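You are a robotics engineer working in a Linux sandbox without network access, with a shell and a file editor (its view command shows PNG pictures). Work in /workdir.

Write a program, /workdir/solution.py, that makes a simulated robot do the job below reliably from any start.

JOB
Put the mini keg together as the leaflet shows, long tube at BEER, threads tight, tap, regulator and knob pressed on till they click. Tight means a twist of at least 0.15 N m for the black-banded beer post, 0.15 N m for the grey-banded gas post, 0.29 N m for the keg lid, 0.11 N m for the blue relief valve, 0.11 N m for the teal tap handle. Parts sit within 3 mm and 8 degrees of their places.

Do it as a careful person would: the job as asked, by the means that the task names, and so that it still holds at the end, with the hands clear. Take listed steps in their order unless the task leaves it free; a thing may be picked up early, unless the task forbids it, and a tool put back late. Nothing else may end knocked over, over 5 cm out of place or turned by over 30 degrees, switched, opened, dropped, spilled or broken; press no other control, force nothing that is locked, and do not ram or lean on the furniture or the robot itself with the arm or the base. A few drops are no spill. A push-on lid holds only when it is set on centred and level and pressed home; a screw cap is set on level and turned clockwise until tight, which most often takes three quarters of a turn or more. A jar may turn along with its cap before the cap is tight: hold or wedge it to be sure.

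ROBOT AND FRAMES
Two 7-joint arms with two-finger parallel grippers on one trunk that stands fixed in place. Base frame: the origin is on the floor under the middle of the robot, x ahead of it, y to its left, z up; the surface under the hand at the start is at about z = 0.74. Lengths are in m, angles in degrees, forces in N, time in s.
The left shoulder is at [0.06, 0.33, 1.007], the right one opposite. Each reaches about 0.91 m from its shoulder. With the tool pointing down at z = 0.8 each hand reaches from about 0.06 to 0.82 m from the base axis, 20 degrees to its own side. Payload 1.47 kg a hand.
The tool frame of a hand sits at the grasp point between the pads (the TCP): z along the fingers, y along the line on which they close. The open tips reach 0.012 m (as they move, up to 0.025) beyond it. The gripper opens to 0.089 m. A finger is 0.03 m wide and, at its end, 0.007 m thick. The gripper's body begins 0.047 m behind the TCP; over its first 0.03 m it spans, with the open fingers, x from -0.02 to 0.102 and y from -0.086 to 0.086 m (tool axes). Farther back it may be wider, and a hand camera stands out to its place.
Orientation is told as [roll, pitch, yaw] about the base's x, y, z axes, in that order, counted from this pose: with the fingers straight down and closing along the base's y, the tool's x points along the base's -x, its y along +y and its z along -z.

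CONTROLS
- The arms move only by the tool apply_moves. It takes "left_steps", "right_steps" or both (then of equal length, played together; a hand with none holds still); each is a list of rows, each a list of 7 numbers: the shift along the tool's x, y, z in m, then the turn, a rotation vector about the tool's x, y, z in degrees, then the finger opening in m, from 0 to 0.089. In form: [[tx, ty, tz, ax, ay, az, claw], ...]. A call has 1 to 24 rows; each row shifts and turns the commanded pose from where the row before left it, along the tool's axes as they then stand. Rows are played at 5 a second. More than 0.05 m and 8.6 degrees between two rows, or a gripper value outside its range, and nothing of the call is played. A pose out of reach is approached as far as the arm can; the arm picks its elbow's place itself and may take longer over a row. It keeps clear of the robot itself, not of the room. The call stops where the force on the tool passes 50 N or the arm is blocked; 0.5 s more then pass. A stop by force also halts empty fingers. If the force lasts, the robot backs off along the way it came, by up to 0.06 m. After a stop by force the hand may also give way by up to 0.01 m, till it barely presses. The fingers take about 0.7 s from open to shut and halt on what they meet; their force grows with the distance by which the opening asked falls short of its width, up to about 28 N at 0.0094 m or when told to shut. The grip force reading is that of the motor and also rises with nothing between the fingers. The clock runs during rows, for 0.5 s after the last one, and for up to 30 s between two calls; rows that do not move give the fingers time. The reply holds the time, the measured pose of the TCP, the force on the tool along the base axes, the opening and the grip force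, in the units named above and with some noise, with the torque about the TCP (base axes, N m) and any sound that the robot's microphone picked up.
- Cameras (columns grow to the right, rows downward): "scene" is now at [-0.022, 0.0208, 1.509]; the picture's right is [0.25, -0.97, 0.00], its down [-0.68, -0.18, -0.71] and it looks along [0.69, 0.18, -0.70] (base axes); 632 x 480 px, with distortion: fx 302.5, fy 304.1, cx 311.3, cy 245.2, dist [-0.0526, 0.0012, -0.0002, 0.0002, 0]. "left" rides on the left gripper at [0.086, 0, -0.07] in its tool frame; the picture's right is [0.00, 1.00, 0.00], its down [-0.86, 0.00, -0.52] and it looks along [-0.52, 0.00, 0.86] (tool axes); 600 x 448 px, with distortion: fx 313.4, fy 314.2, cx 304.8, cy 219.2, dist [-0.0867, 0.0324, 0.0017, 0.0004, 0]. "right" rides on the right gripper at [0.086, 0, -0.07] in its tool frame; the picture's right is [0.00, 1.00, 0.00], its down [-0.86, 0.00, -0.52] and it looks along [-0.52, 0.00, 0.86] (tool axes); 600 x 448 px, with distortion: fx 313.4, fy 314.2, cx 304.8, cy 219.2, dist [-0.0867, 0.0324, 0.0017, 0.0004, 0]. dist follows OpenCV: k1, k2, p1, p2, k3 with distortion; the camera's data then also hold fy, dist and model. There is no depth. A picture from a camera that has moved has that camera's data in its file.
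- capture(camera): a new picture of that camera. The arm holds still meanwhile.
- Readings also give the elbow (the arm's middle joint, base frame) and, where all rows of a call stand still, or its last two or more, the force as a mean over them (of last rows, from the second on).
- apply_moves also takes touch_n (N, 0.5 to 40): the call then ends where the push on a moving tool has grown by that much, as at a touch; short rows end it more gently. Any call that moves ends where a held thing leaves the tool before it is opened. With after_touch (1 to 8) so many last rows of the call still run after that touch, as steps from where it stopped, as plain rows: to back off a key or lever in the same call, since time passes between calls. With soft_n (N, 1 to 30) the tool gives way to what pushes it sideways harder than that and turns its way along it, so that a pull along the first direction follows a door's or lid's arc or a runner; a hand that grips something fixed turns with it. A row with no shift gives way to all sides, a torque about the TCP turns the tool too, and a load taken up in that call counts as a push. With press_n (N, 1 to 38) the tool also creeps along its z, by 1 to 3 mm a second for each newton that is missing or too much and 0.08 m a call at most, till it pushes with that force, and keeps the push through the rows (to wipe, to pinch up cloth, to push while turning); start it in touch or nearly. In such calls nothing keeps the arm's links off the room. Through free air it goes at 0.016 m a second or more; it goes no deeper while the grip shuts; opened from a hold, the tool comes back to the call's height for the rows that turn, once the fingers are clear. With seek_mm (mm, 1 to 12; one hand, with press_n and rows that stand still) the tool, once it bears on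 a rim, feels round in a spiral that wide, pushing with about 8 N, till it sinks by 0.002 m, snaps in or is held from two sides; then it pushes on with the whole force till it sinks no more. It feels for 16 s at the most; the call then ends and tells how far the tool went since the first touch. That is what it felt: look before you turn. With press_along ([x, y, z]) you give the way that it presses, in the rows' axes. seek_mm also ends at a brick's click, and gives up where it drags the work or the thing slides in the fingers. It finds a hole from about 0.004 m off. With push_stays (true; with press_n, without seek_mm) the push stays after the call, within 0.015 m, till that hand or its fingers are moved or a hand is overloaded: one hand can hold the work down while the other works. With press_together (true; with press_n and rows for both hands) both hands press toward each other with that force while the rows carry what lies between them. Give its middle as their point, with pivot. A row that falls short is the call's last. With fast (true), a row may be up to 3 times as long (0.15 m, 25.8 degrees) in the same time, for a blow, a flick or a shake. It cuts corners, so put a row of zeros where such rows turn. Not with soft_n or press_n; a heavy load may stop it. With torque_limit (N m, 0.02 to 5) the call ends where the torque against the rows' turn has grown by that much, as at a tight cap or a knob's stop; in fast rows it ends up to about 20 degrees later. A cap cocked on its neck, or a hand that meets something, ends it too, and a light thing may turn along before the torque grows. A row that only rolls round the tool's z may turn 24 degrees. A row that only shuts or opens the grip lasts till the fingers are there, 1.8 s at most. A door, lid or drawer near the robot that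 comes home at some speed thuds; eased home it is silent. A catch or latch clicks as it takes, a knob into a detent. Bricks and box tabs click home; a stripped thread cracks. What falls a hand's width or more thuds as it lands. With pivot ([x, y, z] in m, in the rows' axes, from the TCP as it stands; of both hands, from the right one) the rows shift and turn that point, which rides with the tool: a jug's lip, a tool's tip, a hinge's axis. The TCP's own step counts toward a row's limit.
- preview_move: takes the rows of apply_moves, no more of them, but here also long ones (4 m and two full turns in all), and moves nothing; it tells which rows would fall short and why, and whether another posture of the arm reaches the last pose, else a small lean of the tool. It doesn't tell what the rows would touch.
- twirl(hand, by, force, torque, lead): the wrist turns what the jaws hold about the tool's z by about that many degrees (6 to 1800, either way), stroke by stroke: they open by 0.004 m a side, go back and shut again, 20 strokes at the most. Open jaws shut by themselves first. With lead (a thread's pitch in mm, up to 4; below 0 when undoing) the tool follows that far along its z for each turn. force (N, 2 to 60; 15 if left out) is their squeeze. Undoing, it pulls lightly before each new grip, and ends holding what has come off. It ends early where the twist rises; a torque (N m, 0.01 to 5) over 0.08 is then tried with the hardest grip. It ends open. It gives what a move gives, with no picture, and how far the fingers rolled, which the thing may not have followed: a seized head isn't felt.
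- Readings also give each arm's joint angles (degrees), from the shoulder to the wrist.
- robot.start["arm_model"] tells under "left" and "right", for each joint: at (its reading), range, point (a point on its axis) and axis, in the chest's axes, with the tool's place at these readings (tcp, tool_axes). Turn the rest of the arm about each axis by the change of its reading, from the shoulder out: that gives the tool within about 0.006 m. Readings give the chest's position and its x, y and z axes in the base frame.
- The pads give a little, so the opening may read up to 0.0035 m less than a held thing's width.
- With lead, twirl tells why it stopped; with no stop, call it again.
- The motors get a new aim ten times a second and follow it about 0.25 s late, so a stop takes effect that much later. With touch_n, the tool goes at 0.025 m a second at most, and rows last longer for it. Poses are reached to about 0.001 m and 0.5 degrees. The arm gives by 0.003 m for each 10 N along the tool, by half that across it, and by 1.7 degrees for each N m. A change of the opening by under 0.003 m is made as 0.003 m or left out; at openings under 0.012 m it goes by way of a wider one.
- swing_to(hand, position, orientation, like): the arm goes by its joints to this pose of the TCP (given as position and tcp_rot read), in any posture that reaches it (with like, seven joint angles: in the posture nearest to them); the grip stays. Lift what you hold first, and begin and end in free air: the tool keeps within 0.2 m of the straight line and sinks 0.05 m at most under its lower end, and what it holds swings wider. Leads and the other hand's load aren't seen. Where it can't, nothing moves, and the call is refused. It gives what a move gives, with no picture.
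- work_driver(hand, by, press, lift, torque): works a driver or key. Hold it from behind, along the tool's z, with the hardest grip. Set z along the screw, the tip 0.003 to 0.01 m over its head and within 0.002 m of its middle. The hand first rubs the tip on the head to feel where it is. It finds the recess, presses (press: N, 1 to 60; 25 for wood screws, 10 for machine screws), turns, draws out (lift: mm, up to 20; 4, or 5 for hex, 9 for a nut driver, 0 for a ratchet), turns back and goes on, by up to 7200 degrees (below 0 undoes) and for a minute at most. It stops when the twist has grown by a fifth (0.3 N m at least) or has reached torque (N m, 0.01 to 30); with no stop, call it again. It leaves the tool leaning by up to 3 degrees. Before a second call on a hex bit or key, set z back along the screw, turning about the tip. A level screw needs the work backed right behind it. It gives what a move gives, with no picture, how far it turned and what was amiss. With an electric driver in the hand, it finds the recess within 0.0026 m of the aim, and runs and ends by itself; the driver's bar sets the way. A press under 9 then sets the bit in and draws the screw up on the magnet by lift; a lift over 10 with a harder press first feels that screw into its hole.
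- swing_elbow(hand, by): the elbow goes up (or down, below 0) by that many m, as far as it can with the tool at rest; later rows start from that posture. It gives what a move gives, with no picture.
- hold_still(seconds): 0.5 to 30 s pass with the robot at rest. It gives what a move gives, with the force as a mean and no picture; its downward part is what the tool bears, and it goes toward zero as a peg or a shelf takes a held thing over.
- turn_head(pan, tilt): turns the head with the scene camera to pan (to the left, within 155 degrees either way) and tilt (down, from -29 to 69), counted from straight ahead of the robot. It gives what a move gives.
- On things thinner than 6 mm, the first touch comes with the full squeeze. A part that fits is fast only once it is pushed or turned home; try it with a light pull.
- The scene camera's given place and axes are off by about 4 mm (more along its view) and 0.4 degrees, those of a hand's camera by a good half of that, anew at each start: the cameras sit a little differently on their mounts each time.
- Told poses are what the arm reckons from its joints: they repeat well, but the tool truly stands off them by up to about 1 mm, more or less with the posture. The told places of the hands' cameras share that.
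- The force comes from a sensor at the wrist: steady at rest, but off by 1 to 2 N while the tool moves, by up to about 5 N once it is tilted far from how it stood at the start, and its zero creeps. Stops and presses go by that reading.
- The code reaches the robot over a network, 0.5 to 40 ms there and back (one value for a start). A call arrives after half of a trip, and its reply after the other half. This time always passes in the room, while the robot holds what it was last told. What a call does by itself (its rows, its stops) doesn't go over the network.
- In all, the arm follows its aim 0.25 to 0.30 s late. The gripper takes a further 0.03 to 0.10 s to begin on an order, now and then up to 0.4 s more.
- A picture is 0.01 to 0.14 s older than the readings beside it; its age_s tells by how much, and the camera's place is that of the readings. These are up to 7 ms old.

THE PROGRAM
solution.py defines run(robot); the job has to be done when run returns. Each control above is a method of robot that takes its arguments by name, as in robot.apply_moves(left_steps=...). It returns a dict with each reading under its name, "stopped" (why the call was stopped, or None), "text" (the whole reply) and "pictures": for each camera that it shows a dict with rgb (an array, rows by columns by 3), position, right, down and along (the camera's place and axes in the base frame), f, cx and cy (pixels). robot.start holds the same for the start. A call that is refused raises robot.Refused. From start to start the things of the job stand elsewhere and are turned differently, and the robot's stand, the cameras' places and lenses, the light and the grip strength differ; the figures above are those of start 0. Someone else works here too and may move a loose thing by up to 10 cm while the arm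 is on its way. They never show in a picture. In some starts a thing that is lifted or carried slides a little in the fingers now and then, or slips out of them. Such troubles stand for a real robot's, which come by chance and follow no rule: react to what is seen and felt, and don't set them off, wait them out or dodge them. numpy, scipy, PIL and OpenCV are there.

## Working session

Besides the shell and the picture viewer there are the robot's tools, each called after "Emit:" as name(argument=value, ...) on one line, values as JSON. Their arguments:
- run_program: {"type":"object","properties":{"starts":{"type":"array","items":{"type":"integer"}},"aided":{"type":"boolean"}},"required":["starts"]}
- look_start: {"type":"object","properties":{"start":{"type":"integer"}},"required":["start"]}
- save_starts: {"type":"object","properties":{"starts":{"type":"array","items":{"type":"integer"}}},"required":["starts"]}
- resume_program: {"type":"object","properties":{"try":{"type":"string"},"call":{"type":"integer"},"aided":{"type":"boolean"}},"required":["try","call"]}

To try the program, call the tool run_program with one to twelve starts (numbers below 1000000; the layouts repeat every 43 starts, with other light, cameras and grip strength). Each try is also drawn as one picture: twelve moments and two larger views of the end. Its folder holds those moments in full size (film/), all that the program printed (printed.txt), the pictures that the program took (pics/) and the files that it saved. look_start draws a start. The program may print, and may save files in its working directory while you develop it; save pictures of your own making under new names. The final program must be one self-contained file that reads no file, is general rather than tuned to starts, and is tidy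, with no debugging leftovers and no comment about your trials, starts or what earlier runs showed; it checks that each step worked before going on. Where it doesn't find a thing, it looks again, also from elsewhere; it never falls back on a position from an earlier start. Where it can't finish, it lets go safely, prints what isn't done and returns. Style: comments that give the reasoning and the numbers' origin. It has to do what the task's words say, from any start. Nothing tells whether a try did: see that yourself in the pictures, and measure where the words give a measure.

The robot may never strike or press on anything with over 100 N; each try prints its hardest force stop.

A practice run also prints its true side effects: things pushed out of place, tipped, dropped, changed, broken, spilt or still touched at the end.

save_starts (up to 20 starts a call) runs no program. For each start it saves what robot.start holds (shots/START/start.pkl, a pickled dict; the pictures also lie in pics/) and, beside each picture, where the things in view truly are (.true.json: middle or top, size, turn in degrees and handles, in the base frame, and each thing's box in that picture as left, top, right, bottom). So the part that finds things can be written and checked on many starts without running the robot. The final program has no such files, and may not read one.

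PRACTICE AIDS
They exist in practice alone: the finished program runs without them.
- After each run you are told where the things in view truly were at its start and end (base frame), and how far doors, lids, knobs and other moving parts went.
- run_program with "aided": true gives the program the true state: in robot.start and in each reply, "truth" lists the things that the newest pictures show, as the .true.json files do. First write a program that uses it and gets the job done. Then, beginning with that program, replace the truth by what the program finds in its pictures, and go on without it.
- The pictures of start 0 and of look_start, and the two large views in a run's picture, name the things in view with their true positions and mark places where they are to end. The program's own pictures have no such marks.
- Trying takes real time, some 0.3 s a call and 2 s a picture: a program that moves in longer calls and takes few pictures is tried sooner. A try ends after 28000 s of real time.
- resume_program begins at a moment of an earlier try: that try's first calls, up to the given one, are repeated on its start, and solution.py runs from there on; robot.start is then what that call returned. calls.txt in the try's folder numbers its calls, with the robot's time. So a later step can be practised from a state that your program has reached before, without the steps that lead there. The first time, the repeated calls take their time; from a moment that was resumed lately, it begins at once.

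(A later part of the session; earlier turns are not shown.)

```bash
cd /workdir; cat src/e_arm.py; 
```

```text
# ---------------------------------------------------------------------------------------------- the arms

class Arm:
    """One arm with its camera."""

    def __init__(self, robot, side):
        self.robot, self.side, self.sign = robot, side, 1 if side == "left" else -1
        self.shoulder = np.array([0.06, 0.33 * self.sign, 1.007])
        self.home = np.array([0.34, 0.58 * self.sign, 1.1, 30.0 * self.sign, 0])  # out of the way
        self.reply = robot.start
        self.aim = self.position, self.axes  # the commanded pose, which the rows build on
        self.claw = min(self.gap, 0.089)
        self.mount, self.cast = np.zeros(6), np.zeros(2)  # how its camera sits and tints
        self.held = None  # the part in the fingers, in the tool frame
        self.parked = False
        self.clicked = False
        self.misses = np.zeros((0, 5))  # poses at which something went wrong

    def reading(self, name):
        return np.array(self.reply[f"{self.side}_{name}"], float)

    @property
    def gap(self):
        return float(self.reading("finger_gap"))

    @property
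    def position(self):
        return self.reading("position")

    @property
    def axes(self):
        return Rotation.from_euler("xyz", self.reading("tcp_rot"), degrees=True).as_matrix() * [-1, 1, -1]

    @property
    def pose(self):
        """The commanded pose. Its heading is not wrapped: it counts the turns of the last joint."""
        position, axes = self.aim
        rough = self.azimuth(position) + self.sign * self.reading("joint angles")[6]
        heading = rough + wrap(bearing(axes[:, 1]) + 90 - rough)
        return np.array([*position, heading, np.degrees(np.arctan2(axes[2, 0], -axes[2, 2]))])

    @property
    def load(self):
        """The held part in the base frame."""
        return self.held.moved(self.axes, self.position)

    def missed(self, pose, why):
        """Notes a pose, so that others are preferred from now on, and gives the mishap."""
        self.misses = np.vstack([self.misses, pose])
        return Mishap(why)

    def azimuth(self, points):
        return bearing(points[..., :3] - self.shoulder)

    def stretch(self, poses):
        """How far shoulder and wrist are apart. The wrist lies 0.247 behind the TCP and 0.076 beside the tool's axis."""
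        fingers = axes_of(poses)[..., 2]
        span = poses[..., :3] - 0.247 * fingers - self.shoulder
        along = (span * fingers).sum(-1)
        return np.hypot(np.linalg.norm(span - along[..., None] * fingers, axis=-1) - 0.076, along)

    def wrist(self, poses):
        """The bend of the wrist and the turn of the last joint with the elbow up. Upper arm and forearm are
        0.298 and 0.351 long, and the forearm's axis dips by 12.7 degrees more than its line."""
        axes = axes_of(poses)
        fingers, forearm = axes[..., 2], poses[..., :3] - self.shoulder
        for _ in range(4):
            outward = unit(forearm - fingers * (forearm * fingers).sum(-1, keepdims=True))
            span = poses[..., :3] - 0.247 * fingers - 0.076 * outward - self.shoulder
            length = np.linalg.norm(span, axis=-1)
            corner = np.arccos(np.clip((length ** 2 + 0.351 ** 2 - 0.298 ** 2) / (2 * 0.351 * length), -1, 1))
            forearm = tool_axes(bearing(span), 90 - 12.7 + np.degrees(np.arcsin(span[..., 2] / length) - corner))[..., 2]
        bend = np.degrees(np.arccos(np.clip((forearm * fingers).sum(-1), -1, 1)))
        return bend, np.degrees(np.arctan2((forearm * axes[..., 1]).sum(-1), (forearm * axes[..., 0]).sum(-1)))

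    def supple(self, poses):
        """Whether the wrist gets to each pose with some room: the last joint has 175 degrees either way, and
        a wrist that comes out straight may bend on to the wrong side."""
        bend, turn = self.wrist(poses)
        return (bend > 14) & (abs(turn) < WRIST)

    def crossing(self, poses):
        """How far the wrist is over on the other side, or too close before the trunk; there the elbow folds over."""
        wrist = poses[..., :3] - 0.247 * axes_of(poses)[..., 2]
        across = -self.sign * wrist[..., 1]
        return np.maximum(across - 0.1, np.minimum(0.32 - wrist[..., 0], across + 0.25))

    def within_reach(self, poses):
        """Draws poses that lie too far out toward the shoulder."""
        poses = poses.copy()
        for _ in range(8):
            excess = np.maximum(self.stretch(poses) - REACH, 0)
            poses[..., :3] -= level(self.azimuth(poses)) * excess[..., None]
        return poses

    def points(self, poses, gap, extra=()):
        """The hand, further points of the tool frame, and the underside of the forearm at each pose."""
        axes = axes_of(poses)
        hand = poses[:, None, :3] + np.vstack([hand_points(round(gap, 3)), *extra]) @ axes.transpose(0, 2, 1)
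        fingers = axes[:, :, 2]
        back = self.shoulder - poses[:, :3] + 0.247 * fingers
        wrist = self.shoulder - back + 0.076 * unit(back - fingers * (back * fingers).sum(1, keepdims=True))
        # The forearm is 45 mm in radius; the elbow lies at least 60 mm over the middle of the line to the shoulder.
        spine = wrist[:, None] + (self.shoulder + 0.12 * UP - wrist)[:, None] * np.linspace(0, 0.5, 8)[:, None]
        across = unit(np.cross(back, UP))[:, None]
        return np.hstack([hand] + [spine + 0.045 * (across * np.sin(a) - UP * np.cos(a)) for a in (-1.4, -0.7, 0, 0.7, 1.4)])

    def call(self, control, aim=None, free=False, **arguments):
        """The aim is reckoned from the rows, since under load the arm stands off it; a stop puts it where the
        tool is. In free air the arm rests within 0.5 mm of it, and it is drawn a third of the way to the reading."""
        try:
            self.reply = getattr(self.robot, control)(**arguments)
        except self.robot.Refused as refusal:
            raise Mishap(f"{control} was refused: {refusal}")
        self.aim, stopped = (self.position, self.axes), self.reply["stopped"]
        self.clicked |= any(sound in self.reply["text"].partition("heard:")[2] for sound in ("snap", "click"))
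        if aim and not stopped:
            shift, turn = self.position - aim[0], Rotation.from_matrix(aim[1].T @ self.axes).as_rotvec()
            if not free:
                self.aim = aim
            elif np.linalg.norm(shift) < 0.002 and np.linalg.norm(turn) < 0.025:
                self.aim = aim[0] + shift / 3, aim[1] @ Rotation.from_rotvec(turn / 3).as_matrix()
        if self.held and "left the tool" in (stopped or ""):
            kind, self.held = self.held.kind, None
            raise Mishap(f"the {kind} slipped out")
        return stopped

    def play(self, poses, claws=None, **options):
        """Goes through the poses; returns why it was stopped, or None."""
        return self.send([(pose[:3], axes_of(pose)) for pose in poses], claws, **options)

    def send(self, frames, claws=None, **options):
        self.parked = False
        claws = np.broadcast_to(self.claw if claws is None else claws, len(frames)).clip(0, 0.089)
        for first in range(0, len(frames), 24):
            rows, (position, axes) = [], self.aim
            for (there, turned), self.claw in zip(frames[first:first + 24], claws[first:]):
                turn = Rotation.from_matrix(axes.T @ turned).as_rotvec(degrees=True)
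                rows.append(np.round([*axes.T @ (there - position), *turn, self.claw], 6).tolist())
                position, axes = there, turned
            stopped = self.call("apply_moves", (position, axes), **{f"{self.side}_steps": rows}, **options)
            if stopped:
                return stopped
        return None

    def stay(self, rows=2, claw=None, **options):
        """Rows that stand still: to work the fingers, to press, or to read a mean force."""
        return self.send([self.aim] * rows, claw, **options)

    def line(self, goal, stride=0.03, turn=7.0, settle=0, **options):
        """Moves straight to the pose."""
        return self.play(between(self.pose, goal, stride, turn) + [goal] * settle, **options)

    def lower(self, depth, force, stride=0.002):
        """Goes straight down until it touches something with that force; tells whether it did."""
        return self.line(shifted(self.pose, -depth * UP), stride, touch_n=force) is not None

    def press(self, force, **options):
        """Presses straight down and lets up again."""
        self.stay(1 if options else 8, press_n=force, press_along=(self.axes.T @ -UP).tolist(), **options)
        # The arm gives by 0.3 mm a newton along the tool and by half that across it, so the aim lies beyond the reading.
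        load = self.axes.T @ self.reading("contact_force")
        self.aim = self.position - self.axes @ (load * [0.15, 0.15, 0.3]) * MM, self.axes
        self.send([(self.position, self.axes)] * 2)
        if self.reading("contact_force")[2] > 6:
            self.line(shifted(self.pose, self.reading("contact_force")[2] * 0.3 * MM * UP), settle=1)

    def pull(self):
        """Tells by a light pull whether the part in the fingers is fast; if it is not, it ends lifted by 10 mm."""
        down, height = self.pose, self.position[2]
        fast = self.line(shifted(down, 0.01 * UP), 1.25 * MM, touch_n=5) is not None and self.position[2] < height + 0.004
        if fast:
            self.line(np.append(at_height(down, min(height, self.position[2])), down[3:]))
        return fast

    def twist(self, point):
        """The torque on the hand about the upright through that point, against a clockwise turn."""
        return (self.reading("wrist_torque") + np.cross(self.position - point, self.reading("contact_force")))[2]

    def raise_elbow(self):
        """The elbow wanders as the arm works, which uses up the wrist's range; this takes it back up."""
        if abs(self.reading("joint angles")[2]) > 40:
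            self.call("swing_elbow", hand=self.side, by=0.3)

    def untwist(self):
        """Where the arm has slipped into another posture, it goes up and swings back to the plain one, off to its side."""
        joints = self.reading("joint angles")
        if joints[5] < 0 or abs(joints[2]) > 100:
            self.line(self.within_reach(shifted(self.pose, (1.17 - self.position[2]) * UP)), free=True)
            rotation = Rotation.from_matrix(axes_of(self.home) * [-1, 1, -1]).as_euler("xyz", degrees=True)
            self.call("swing_to", hand=self.side, position=[*self.home[:2], 1.17], orientation=rotation.tolist(),
                      like=[-42, -10, 0, 90, 0, 100, 0])

    def look(self):
        """A picture from the hand, with the fingers left out of all matching."""
        self.reply = {**self.reply, **self.robot.capture(camera=self.side)}
        view = View(self.reply["pictures"][self.side], self.mount, (self.position, self.axes), self.cast)
        for box in finger_boxes(self.gap):
            view.hide(self.position + corners(box + np.array([[-MM], [MM]])) @ self.axes.T)
        return view

    def viewpoint(self, target, heading, tilt, height):
        """A pose with the camera at that height over the target, which then shows above the finger tips."""
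        axes = tool_axes(heading, tilt)
        sight = axes @ unit(np.array([-0.34, 0, 1]))
        return self.within_reach(np.array([*target + sight * height / sight[2] - axes @ CAMERA, heading, tilt], float))


def between(start, goal, stride, turn):
    """Poses in even steps from just after the start to the goal."""
    change = goal - start
    count = int(np.ceil(max(np.linalg.norm(change[:3]) / stride, np.hypot(*change[3:]) / turn, 1)))
    return [start + change * share for share in np.arange(1, count + 1) / count]


def through(corners, stride, turn):
    """Poses along the corners, with a pause at each, so that it is not cut."""
    path = []
    for here, there in zip(corners, corners[1:]):
        if abs(there - here).max() > 0.002:
            path += between(here, there, stride, turn) + [there]
    return np.array(path + corners[-1:])
```

```bash
cd /workdir; cat src/f_plan.py
```

```text
# ---------------------------------------------------------------------------------------------- planning

LEEWAY = 0.04  # how far from where it stood the keg may be slid: 5 cm would be out of place
Move = namedtuple("Move", "cost arm hold piece pick goal place")


class Room:
    """What stands on the table, and the choice of grips and poses among it."""

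    def __init__(self, arms):
        self.arms = arms
        self.keg, self.leaflet = Keg(), Leaflet()
        self.loose = []  # the parts that are not on the keg yet
        self.fixtures = []
        self.stand = []
        self.keg_home = None

    def fence(self):
        """Keeps the hands away from what belongs to the bench: the flat valve rest to the
        right of the keg, and the neighbouring kits and their cards, half a metre to each side."""
        self.keg_home = self.keg.site(MIDDLE, TABLE)
        x, y = self.keg_home[:2]
        self.fixtures = [[x - 0.03, y - 0.27, x - 0.03, y - 0.27, 0.025, TABLE + 0.01]]
        for side, card in ((-1, 0.53), (1, 0.61)):
            self.fixtures += [[x - 0.3, y + side * 0.68, x + 0.4, y + side * 0.68, 0.1, 0.95],
                              [x + 0.27, y + side * card, x + 0.27, y + side * 0.9, 0.1, 1.0]]

    def table(self):
        """Spots all over the free table, 4 mm apart. Its front edge is 0.24 before the keg."""
        spots = self.keg_home + mesh(np.arange(-0.232, 0.3, 0.004), around(0.52, 0.004), [0])
        return spots[(clearance(spots[:, None] + 0.02 * UP, [*self.keg.columns(), *self.fixtures]) > 0.003)
                     & (self.leaflet.clearance(spots[:, None]) > 0)]

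    def likely(self, piece):
        """A weight for a sighting: less for a fallen part, and less toward the neighbouring kits and under the leaflet."""
        x, y, _ = piece.middle - self.keg_home
        fallen = 0.6 if piece.kind == "long tube" else 0.9  # any straight edge looks somewhat like that tube
        return (1 if abs(piece.lean) < 5 else fallen) * (1 if x < 0.255 and abs(y) < 0.445 else 0.4)

    def note_stand(self):
        """The stand shows by what is in it: the long tube at one end, a poppet at the other."""
        feet = np.array([piece.foot for piece in self.loose if TABLE + 0.005 < piece.foot[2] and piece.upright])
        if len(feet) > 1 and not self.stand:
            spans = apart(feet[:, None], feet)
            a, b = feet[list(np.unravel_index(spans.argmax(), spans.shape))]
            if 0.08 < spans.max() < 0.16:
                reach = unit(at_height(b - a, 0)) * (0.152 - spans.max())
                self.stand = [[*(a - reach)[:2], *(b + reach)[:2], 0.034, STAND]]

    def clearance(self, points, without=None, keg=True):
        """For each set of points, the least distance to anything on the table but that part."""
        parts = [column for piece in self.loose if piece is not without for column in piece.columns()]
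        columns = parts + (list(self.keg.columns()) if keg else []) + self.fixtures + self.stand
        return np.minimum(clearance(points, columns), self.leaflet.clearance(points))

    def costs(self, arm, poses, hold, rise, without=None):
        """How awkward each pose is for working on the held part there; infinite where it can't be done."""
        stretch = np.maximum(arm.stretch(poses), arm.stretch(shifted(poses, rise * UP)))
        missed = (abs(wrap(poses[:, None] - arm.misses)) < [0.03, 0.03, 0.12, 25, 8]).all(2).sum(1)
        able = np.flatnonzero(arm.supple(poses) & (stretch <= REACH) & (arm.crossing(poses) < 0.09)
                              & (TILTS[0] < poses[:, 4]) & (poses[:, 4] < TILTS[1]))
        costs = np.full(len(poses), np.inf)
        if len(able):
            sight = CAMERA + (hold.piece.middle - CAMERA) * np.linspace(0, 0.6, 6)[:, None]
            points = arm.points(poses[able], hold.opening, [sight])
            room = np.where(points[..., 2].min(1) > TABLE, self.clearance(points, without), 0)
            bend, turn = arm.wrist(poses[able])
            costs[able] = (np.where(room > 0.5 * MM, 3 * (1 - room.clip(0, 0.02) / 0.02) ** 2, np.inf)
                           + (turn / 170) ** 4 + (30 - bend).clip(0) / 10 + 15 * (stretch[able] - 0.6).clip(0)
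                           + 15 * (0.33 - stretch[able]).clip(0) + 15 * arm.crossing(poses[able]).clip(0) + 6 * missed[able])
        return costs

    def best_pose(self, arm, hold, goal, rise, without=None, prefer=None):
        """The cost of the hand's best pose for the held part being where the goal is, and that pose."""
        poses = hold.choices(goal)
        costs = self.costs(arm, poses, hold, rise, without)
        if prefer == "room to turn":  # a screw's first stroke follows at once, clockwise
            free = np.isfinite(costs) & (wrap(poses[:, 3] - arm.azimuth(poses)) > 15 - WRIST)
            run = np.cumprod([np.roll(free, shift) for shift in range(24)], axis=0).sum(0)
            costs = costs + 2 * (1 - run / 24) ** 2
        elif prefer is not None:
            costs = costs + abs(wrap(poses[:, 3] - prefer)) / 300
        return costs.min(), poses[costs.argmin()]

    def handling(self, piece, grip, shift=None):
        """The cost, arm, hold and pose to work on something with a nearly upright hand. One that is
        to be shifted is taken with the fingers closing along the shift: so they keep it from tipping."""
        options = []
        for arm in self.arms:
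            for hold in (Hold(piece.kind, tilt, grip) for tilt in (0, 5, 10, 20)):
                poses = hold.choices(piece) if shift is None else hold.poses(piece.foot, bearing(shift) + np.array([-90, 90]))
                costs = self.costs(arm, poses, hold, hold.rise)
                if shift is not None:
                    costs[arm.stretch(shifted(poses, shift + hold.rise * UP)) > REACH] = np.inf
                options.append((costs.min() + hold.tilt / 4 + 0.5 * arm.parked, arm, hold, poses[costs.argmin()]))
        return min(options, key=lambda option: option[0])

    def holds(self, piece):
        """The ways to take the part, the plainest first, each with its cost."""
        kind, nosed = piece.kind, piece.nose is not None
        if piece.lying:  # standing it up takes a quarter turn of the hand, so it starts from far to one side
            for tilt in (0, -30, 60, -35, 65, 30, -25, 55):
                for way in (1, -1):
                    # From the side of its foot, the pads' low corner has to reach on to a slender part's wide end.
                    grip = np.add(LYING[kind][1:], [0, 19 * (way * tilt > 0 and kind in TOPPLERS)])
                    yield 1 + abs(tilt) / 60, Hold(kind, tilt, tuple(grip), way * 90 if nosed else None, way * piece.lean)
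        elif not piece.upright:
            for tilt in (60, -30):
                yield 2, Hold(kind, tilt, (GRIPS[kind][0], 2), lean=180)
        else:
            for tilt in (0, 5, -5, 10, -10, 15, 20, -20, 25, 30, -30, 35, 40, 45, 50, 55):
                for turn in (0, 180) if nosed else (None,) if kind != "gasket" or abs(tilt) <= 10 else ():
                    yield abs(tilt) / 15, Hold(kind, tilt, None, turn)
            # With the spout or gauge in the way of the fingers, the pin on top can be taken from any side.
            for tilt in (0, 10, -10, 20, 30, 40, 50) if nosed else ():
                for turn in np.arange(0, 360, 15.0):
                    yield 3 + abs(tilt) / 15, Hold(kind, tilt, PINS[kind], turn)

    def goal(self, step, hold):
        """The part as it rests on its place; one that falls into it, as far down as the fingers can go with it."""
        height = step.rest if step.fixing else max(step.rest, step.entry + 1.5 * MM - hold.lowest)
        nose = level(self.keg.place[2] + 180) if step.kind in NOSES else None
        return Piece(step.kind, self.keg.site(step.site, height), UP, nose)

    def grips(self, piece):
        """The holds and arms that get at the part where it is, each with the least that a move with it costs."""
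        for cost, hold in self.holds(piece):
            for arm in self.arms:
                picking, _ = self.best_pose(arm, hold, piece, hold.rise, piece)
                if np.isfinite(picking):
                    yield cost + picking + 0.3 * arm.parked, arm, hold

    def move(self, piece, grips, target):
        """The best of these grips to take the part to a target, which is its step or a stop on the table; None if none does."""
        best = None
        for cost, arm, hold in grips:
            if best and cost >= best.cost:
                continue
            goal, rise, prefer = target, 0.04, None
            if isinstance(target, Step):
                goal, prefer = self.goal(target, hold), "room to turn" if target.fixing == "screw" else None
                rise = target.entry + 0.015 - goal.foot[2]
            placing, place = self.best_pose(arm, hold, goal, rise, piece, prefer)
            if cost + placing < (best.cost if best else np.inf):
                best = Move(cost + placing, arm, hold, piece, None, goal, place)
        return best and best._replace(pick=self.best_pose(best.arm, best.hold, piece, best.hold.rise, piece, best.place[3])[1])

    def free_spots(self, piece):
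        """Places on the table's near half, roomiest first, where a part can be put down."""
        spots = self.keg_home + mesh(np.arange(-0.17, 0.03, 0.02), around(0.3, 0.02), [0])
        room = self.clearance(spots[:, None] + 0.015 * UP, piece) - 0.1 * abs(spots[:, 1])
        room[apart(spots, piece.foot) < 0.05 * piece.upright] = -1
        found = []
        while len(found) < 5 and room.max() > piece.shape.radius:
            found.append(spots[room.argmax()])
            room[apart(spots, found[-1]) < 0.08] = -1
        return found

    def stops(self, piece, upright):
        """The part as it could be put down on its way: upright, or lying so that an arm gets at it from the side of its top."""
        for spot in self.free_spots(piece):
            if upright:
                for heading in np.arange(0, 360, 45.0) if piece.kind in NOSES else [0]:
                    yield Piece.at(piece.kind, np.append(spot, heading), 0)
            else:
                lean = piece.lean if piece.lying else LYING[piece.kind][0]
                for arm in self.arms:
                    for aside in (-70, 70):
                        yield Piece.at(piece.kind, np.append(spot, arm.azimuth(spot) + aside + 180 * (lean < 0)), lean)

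    def plan(self, piece, step):
        """The next move for a part: onto the keg, or else to a stop from where that is easier. None if there is none."""
        grips = sorted(self.grips(piece), key=lambda grip: grip[0])
        best = self.move(piece, grips, step) if piece.upright or piece.kind in TOPPLERS else None
        if best and best.cost < 9:
            return best
        for upright in (True,) if piece.upright else (False,) if piece.kind in TOPPLERS else (True, False):
            firsts = filter(None, (self.move(piece, grips, stop) for stop in self.stops(piece, upright)))
            for first in sorted(firsts, key=lambda move: move.cost)[:12]:
                stop = first.goal
                second = self.move(stop, self.grips(stop), step if upright or piece.kind in TOPPLERS else Piece.at(stop.kind, stop.place, 0))
                total = first.cost + 3 + (second.cost if second else 20)
                if total < (best.cost if best else np.inf) and (second or not piece.upright):
                    best = first._replace(cost=total)
                    if second and second.cost < 5:
                        break
            if best:
                return best
        return None

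    def room_for(self, piece):
        """The slide of the keg, within its leeway and over free table, after which a hand gets at the
        part best; with the arm, hold and pose that take the keg by its neck or lid. None if none helps."""
        start, best, least = self.keg.place, None, np.inf
        neck, width = Piece("lid", self.keg.site(MIDDLE, DECK)), 2 * (NECK if self.keg.tops[MIDDLE][0] is NECK else SHAPES["lid"]).radius
        outline = self.keg.site(MIDDLE, TABLE + 0.005) + 0.102 * level(np.arange(0, 360, 5.0))
        gap = min(self.clearance(outline[None], keg=False)[0], 0.004)
        for way in level(np.arange(0, 360, 30.0)):
            shift = at_height(self.keg_home + LEEWAY * way - start, 0)
            if np.linalg.norm(shift) > 0.008 and self.clearance(outline + shift * np.linspace(0.2, 1, 5)[:, None, None], keg=False).min() >= gap:
                cost, *handling = self.handling(neck, (width / MM, 8), shift)
                self.keg.place = start + shift
                cost = cost / 4 + min((grip[0] for grip in self.grips(piece)), default=np.inf)
                self.keg.place = start
                if cost < least:
                    best, least = (shift, *handling), cost
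        return best

    def clearing(self, piece):
        """The move that takes a neighbour out of a part's way, or None."""
        loose = self.loose
        for other in sorted(loose, key=lambda other: apart(other.middle, piece.middle))[1:4]:
            self.loose = [one for one in loose if one is not other]
            helps, self.loose = any(self.grips(piece)), loose
            if helps and other.place[2] < TABLE + 0.005:
                grips = list(self.grips(other))
                moves = [move for move in (self.move(other, grips, stop) for stop in self.stops(other, other.upright)) if move]
                if moves:
                    return min(moves, key=lambda move: move.cost)
        return None

    def swing(self, arm, hold, foot, through=None):
        """The widest range of headings, highest first, over which the hand can turn the part on its axis."""
        headings = arm.azimuth(foot) + around(160, 10)
        free = np.isfinite(self.costs(arm, hold.poses(foot, headings), hold, 0.01))
        edges = np.flatnonzero(np.diff([0, *free, 0])).reshape(-1, 2)
        ranges = [(headings[end - 1], headings[first]) for first, end in edges]
        if through is not None:
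            ranges = [(high, low) for high, low in ranges if low - 10 <= through <= high + 10] or [(through, through)]
        return max(ranges, key=lambda pair: pair[0] - pair[1], default=(0, 0))

    def turner(self, kind, foot, arm=None, hold=None):
        """The arm and the hold that turn a part on the keg in the fewest strokes, the present ones if they are nearly as good."""
        def cost(pair):
            high, low = self.swing(*pair, foot)
            return 360 / max(high - low - 40, 1) + abs(pair[1].tilt) / 4 + 0.6 * (pair[1] is not hold) + 0.6 * (pair[0] is not arm)
        fresh = [(other, Hold(kind, tilt)) for other in self.arms for tilt in (0, 5, 10, 15)]
        return min(fresh + ([(arm, hold)] if hold else []), key=cost)
```

```bash
cd /workdir; sed -n 1,290p src/g_job.py
```

```text
# ---------------------------------------------------------------------------------------------- the work

# Where the camera looks, ahead of the keg and to the arm's side of it: first, and if a part is missing then.
SWEEPS = [((0.15, 0.13), (0.13, 0.34), (-0.01, 0.34), (-0.04, 0.1)), ((0.22, 0.02), (0.2, 0.25), (0.03, 0.46), (-0.13, 0.2))]
# Offsets at which a tube's or poppet's tip tries its hole, which takes it from about 1 mm off.
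PECKS = np.vstack([np.zeros(3), 1.4 * MM * level(np.arange(0, 360, 60.0)), 2.7 * MM * level(np.arange(0, 360, 30.0))])


class Job:
    def __init__(self, robot):
        self.robot = robot
        self.arms = [Arm(robot, "right"), Arm(robot, "left")]
        self.room = Room(self.arms)
        self.keg = self.room.keg
        self.steps = list(STEPS)  # those still to do
        self.move = None  # the latest one in which a part was taken
        self.offered = False  # whether the part that is due has been lowered onto its place

    def run(self):
        self.first_look()
        while self.steps:
            self.do(self.steps[0])
            self.keg.add(self.steps.pop(0))
        for arm in self.arms:
            self.park(arm)

    def do(self, step):
        """Works at a step until it has felt right and the part is seen on its place."""
        seated, self.offered = None, False
        for arm in self.arms:
            arm.clicked = False
        for _ in range(10):
            try:
                firm = self.finish(step, seated) if seated else self.mount(step)
            except Mishap as mishap:
                print(f"{step.kind}: {mishap}")
                self.let_go()
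                firm = False
            again, seated = seated is not None, self.inspect(step)
            if firm and seated and (seated.foot[2] < step.home + 0.004 or again and step.fixing):
                return
            if not seated or again and not firm:
                self.survey()
                if step.kind not in self.missing() and not (firm and self.doubtful(step)):
                    seated = None
                elif firm:  # it is nowhere else, so it is where it was felt
                    return
        raise Mishap("too many tries")

    def doubtful(self, step):
        return all(piece.score < 0.25 for piece in self.room.loose if piece.kind == step.kind)

    # ------------------------------------------------------------------ getting about

    def fly(self, arm, goal):
        """Goes up, across at the lowest height that leaves 25 mm to everything, and down. Where
        the wrist would not follow on the straight way, the hand crosses nearly upright."""
        arm.raise_elbow()
        arm.untwist()
        start, goal = arm.pose, goal.copy()
        goal[3] = arm.azimuth(goal) + wrap(goal[3] - arm.azimuth(goal))
        load, most = [arm.held.points()] if arm.held else [], -1
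        for height in max(start[2], goal[2]) + np.arange(0, 0.45, 0.015):
            corners = [shifted(pose, (height - pose[2]) * UP) for pose in (start, goal)]
            if not arm.supple(arm.within_reach(through(corners, 0.02, 4))).all():
                corners[1:1] = [np.append(pose[:4], np.clip(pose[4], -8, 8)) for pose in corners]
            points = arm.points(arm.within_reach(through(corners, 0.02, 8)), max(arm.gap, arm.claw), load)
            room = min(self.room.clearance(points).min(), points[..., 2].min() - TABLE)
            if room > most:
                most, best = room, corners
            if room > 0.025 or height > 1.25:
                break
        path = arm.within_reach(through([start, *best, goal], *((0.04, 8.0) if arm.held else (0.07, 18.0))))
        if arm.play(path, fast=not arm.held, free=True):
            raise arm.missed(goal, "the arm was stopped on its way")
        if np.linalg.norm(arm.position - path[-1, :3]) > 0.005 or abs(arm.pose - path[-1])[3:].max() > 3:
            arm.call("swing_elbow", hand=arm.side, by=0.3)
            arm.line(path[-1], settle=2, free=True)
            if np.linalg.norm(arm.position - path[-1, :3]) > 0.005:
                raise arm.missed(goal, "the arm fell short")

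    def park(self, arm):
        if not arm.parked:
            self.fly(arm, arm.home)
            arm.parked = True

    def travel(self, arm, goal):
        for other in self.arms:
            if other is not arm:
                self.park(other)
        self.fly(arm, goal)

    def rise(self, arm, height):
        """Goes straight up, as far as the arm reaches."""
        goal = shifted(arm.pose, height * UP)
        while arm.stretch(goal) > REACH + 0.005 and goal[2] > arm.position[2] + 0.01:
            goal[2] -= 0.005
        arm.line(goal, stride=0.02, free=True)

    def let_go(self):
        """Puts a carried part back where it came from, and opens and lifts the hands."""
        for arm in self.arms:
            if arm.held:
                try:
                    self.put_back(self.move)
                except Mishap:
                    arm.held = None
            if not arm.parked:
                arm.stay(1, claw=max(arm.claw, arm.gap + 0.012))
                self.rise(arm, 0.04)

    # ------------------------------------------------------------------ looking round

    def find_keg(self):
        """Spots the keg and the leaflet with the head, well enough to steer clear of them."""
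        for arm in self.arms:
            arm.claw = 0.0
            self.park(arm)
        self.robot.turn_head(pan=0, tilt=50)
        scene = View(self.robot.capture(camera="scene")["pictures"]["scene"])
        if self.keg.spot(scene) < 0.3:
            raise Mishap("the keg was not seen")
        return scene

    def first_look(self):
        """Each hand looks at the keg from three sides, which also tells how its camera sits, and over its half of the table."""
        self.room.leaflet.fit([self.find_keg()], self.keg.place + [0.22, 0, 0], 0.08, 14)
        seen_at, close_ups, views = self.keg.place.copy(), [], []
        for arm in self.arms:
            target, close = self.keg.site(MIDDLE, DECK + 0.012), []
            for turn, tilt, height in ((-100, 0, 0.2), (100, 0, 0.2), (0, 20, 0.17)):
                self.travel(arm, arm.viewpoint(target, arm.azimuth(target) + turn, tilt, height))
                close.append(arm.look())
            self.keg.fit(close, 0.018, 9)
            wide = self.sweep(arm, SWEEPS[0])
            arm.mount = self.keg.calibrate(close, finger_tip(wide))
            arm.cast = self.keg.cast(close)
            for view in close + wide:
                view.remount(arm.mount)
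                view.cast = arm.cast
            close_ups += close
            views += close + wide
        self.keg.learn(close_ups)
        # The head sees the leaflet off by as much as the keg.
        self.room.leaflet.fit(views, self.room.leaflet.place + (self.keg.place - seen_at) * [1, 1, 0], 0.008, 2)
        self.room.fence()
        self.take_stock(views)

    def sweep(self, arm, targets):
        """Pictures of the arm's half of the table."""
        views, arm.claw = [], 0.0
        for ahead, aside in targets:
            self.travel(arm, arm.viewpoint(self.keg.site(MIDDLE, TABLE) + [ahead, aside * arm.sign, 0], 0.0, 22.0, 0.38))
            views.append(arm.look())
        return views

    def missing(self):
        wanted = [step.kind for step in self.steps]
        for piece in self.room.loose:
            wanted.remove(piece.kind)
        return wanted

    def survey(self):
        """Looks over the table anew, and from other places too if the part that is due is not seen."""
        views = []
        for targets in SWEEPS:
            for arm in sorted(self.arms, key=lambda arm: arm.parked):
                views += self.sweep(arm, targets)
            self.take_stock(views)
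            if self.steps[0].kind not in self.missing():
                break

    def take_stock(self, views):
        """Finds the parts that are still loose, upright or fallen over."""
        wanted = [step.kind for step in self.steps]
        spots, found = self.room.table(), []
        taken = occupied(views, self.keg, spots)
        for kind in dict.fromkeys(wanted):
            found += sightings(views, self.keg, kind, spots + (IN_STAND.get(kind, TABLE) - TABLE) * UP, 0)
            for lean in FALLEN[kind]:
                found += sightings(views, self.keg, kind, taken, lean)
        self.found = found = [(score * self.room.likely(piece), piece) for score, piece in found]
        self.room.loose = []
        for score, piece in share_out(found, wanted):
            piece.score = score
            self.room.loose += [piece] * int(score > 0.14)
        if "gas post" in wanted:
            posts = sorted(((pallor(views, self.keg, piece), piece) for piece in self.room.loose if piece.shape is POST), key=lambda pair: pair[0])
            for (pale, piece), kind in zip(posts, ("beer post", "gas post")):
                piece.kind = "gas post" if len(posts) == 1 and pale > 0.2 else kind
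        self.room.note_stand()

    def view_keg(self, arm):
        """Looks down on the keg and finds its place anew; with the head first if it is not near where it was."""
        for least in (0.8, 0.6):
            height = 0.2 + (arm.held.shape.height if arm.held else 0)
            arm.claw = 0.0
            self.travel(arm, arm.viewpoint(self.keg.site(MIDDLE, DECK + 0.03), 0.0, 20.0, height))
            view = arm.look()
            if arm.held:
                view.hide(arm.load.points())
            if self.keg.follow(view, 0.045, 30, least):
                return view
            self.find_keg()
        raise Mishap("the keg was not found again")

    def inspect(self, step):
        """The part as it is seen on its place on the keg, or None."""
        view = self.view_keg(min(self.arms, key=lambda arm: arm.parked))
        if not self.offered:
            return None
        return gasket_on(view, self.keg, step) if step.kind == "gasket" else part_on(view, self.keg, step)

    # ------------------------------------------------------------------ taking and putting down

    def fetch(self, step):
        """Picks the part up, by way of the table if no one grip serves both ends."""
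        for _ in range(8):
            pieces = [piece for piece in self.room.loose if piece.kind == step.kind]
            if not pieces:
                raise Mishap("it was not found")
            move = self.room.plan(pieces[0], step) or self.make_room(pieces[0])
            if move and self.approach(move.arm, move.hold, move.pick, move.piece):
                self.take(move)
                if move.goal.foot[2] > TABLE + 0.031:
                    return move
                self.put_down(move)
        raise Mishap("it could not be fetched")

    def make_room(self, piece):
        """Slides the keg away from a part that no hand gets at, or else gives the move that takes a neighbour away."""
        slide = self.room.room_for(piece)
        if not slide:
            move = self.room.clearing(piece)
            if not move:
                raise Mishap("no hand gets at it")
            return move
        shift, arm, hold, pose = slide
        arm.claw = hold.opening
        self.travel(arm, shifted(pose, hold.rise * UP))
        self.descend(arm, hold, pose)
        self.grasp(arm, hold.width)
        # The hand takes some 10 N of the keg's weight. It lags behind its aim under that load, which is made up for.
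        start, goal = arm.position, arm.position + shift
        arm.line(shifted(arm.pose, 0.006 * UP), 0.002)
        for _ in range(2):
            arm.line(shifted(arm.pose, at_height(goal - arm.position, 0)), 0.004, settle=1)
            if arm.position[2] > start[2] + 0.006:  # it tips
                break
        self.keg.place = self.keg.place + at_height(arm.position - start, 0)
        arm.line(np.append(at_height(arm.position, start[2]), arm.pose[3:]), 0.002, settle=1)
        self.release(arm, hold)
        self.view_keg(arm)
        return None

    def approach(self, arm, hold, pose, piece):
        """Looks at the part from just over it and lowers the open fingers round it.
        Tells False instead if it stands elsewhere than planned for."""
        arm.claw = hold.opening
        self.travel(arm, shifted(pose, hold.rise * UP))
        view = arm.look()
        found = self.confirm(view, piece)
        if not found:
            raise arm.missed(pose, "it is no longer where it was")
        if piece.kind == "gas post" and piece in self.room.loose and self.mistaken(view, found):
            for other in self.room.loose:
                if other.shape is POST:
                    other.kind = "beer post" if other is piece else "gas post"
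            return False
        turned, moved = wrap(found.heading - piece.heading) * (piece.lying or piece.nose is not None), apart(found.middle, piece.middle)
        before, piece.foot, piece.axis, piece.nose = piece.axis, found.foot, found.axis, found.nose
        if moved > 0.005 or abs(turned) > 10 or found.axis @ before < 0.9:
            return False
        heading = arm.pose[3] + turned
        self.descend(arm, hold, hold.poses(piece.foot, np.array([heading]), hold.tilt - pose[4])[0])
        return True

    def confirm(self, view, piece):
        """The part as a close picture shows it, or None. From afar a stubby one looks much the same upright and fallen."""
        score, found = refit([view], self.keg, piece, 0.008, 12)
        if piece.kind in ("valve", "knob", "lid") and apart(piece.foot, self.keg.place) > 0.1:
            for lean in (0, *FALLEN[piece.kind]):
                for other, otherwise in sightings([view], self.keg, piece.kind, piece.place[:3] + square_grid(0.004, 0.004), lean):
                    if other > 1.15 * score:
                        score, found = other, otherwise
        if found.upright and view.hide_nose(found):
            found.foot, fit = locate(view, found.shape, piece.foot, 0.008)
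            score = max(score, fit / 2)
```

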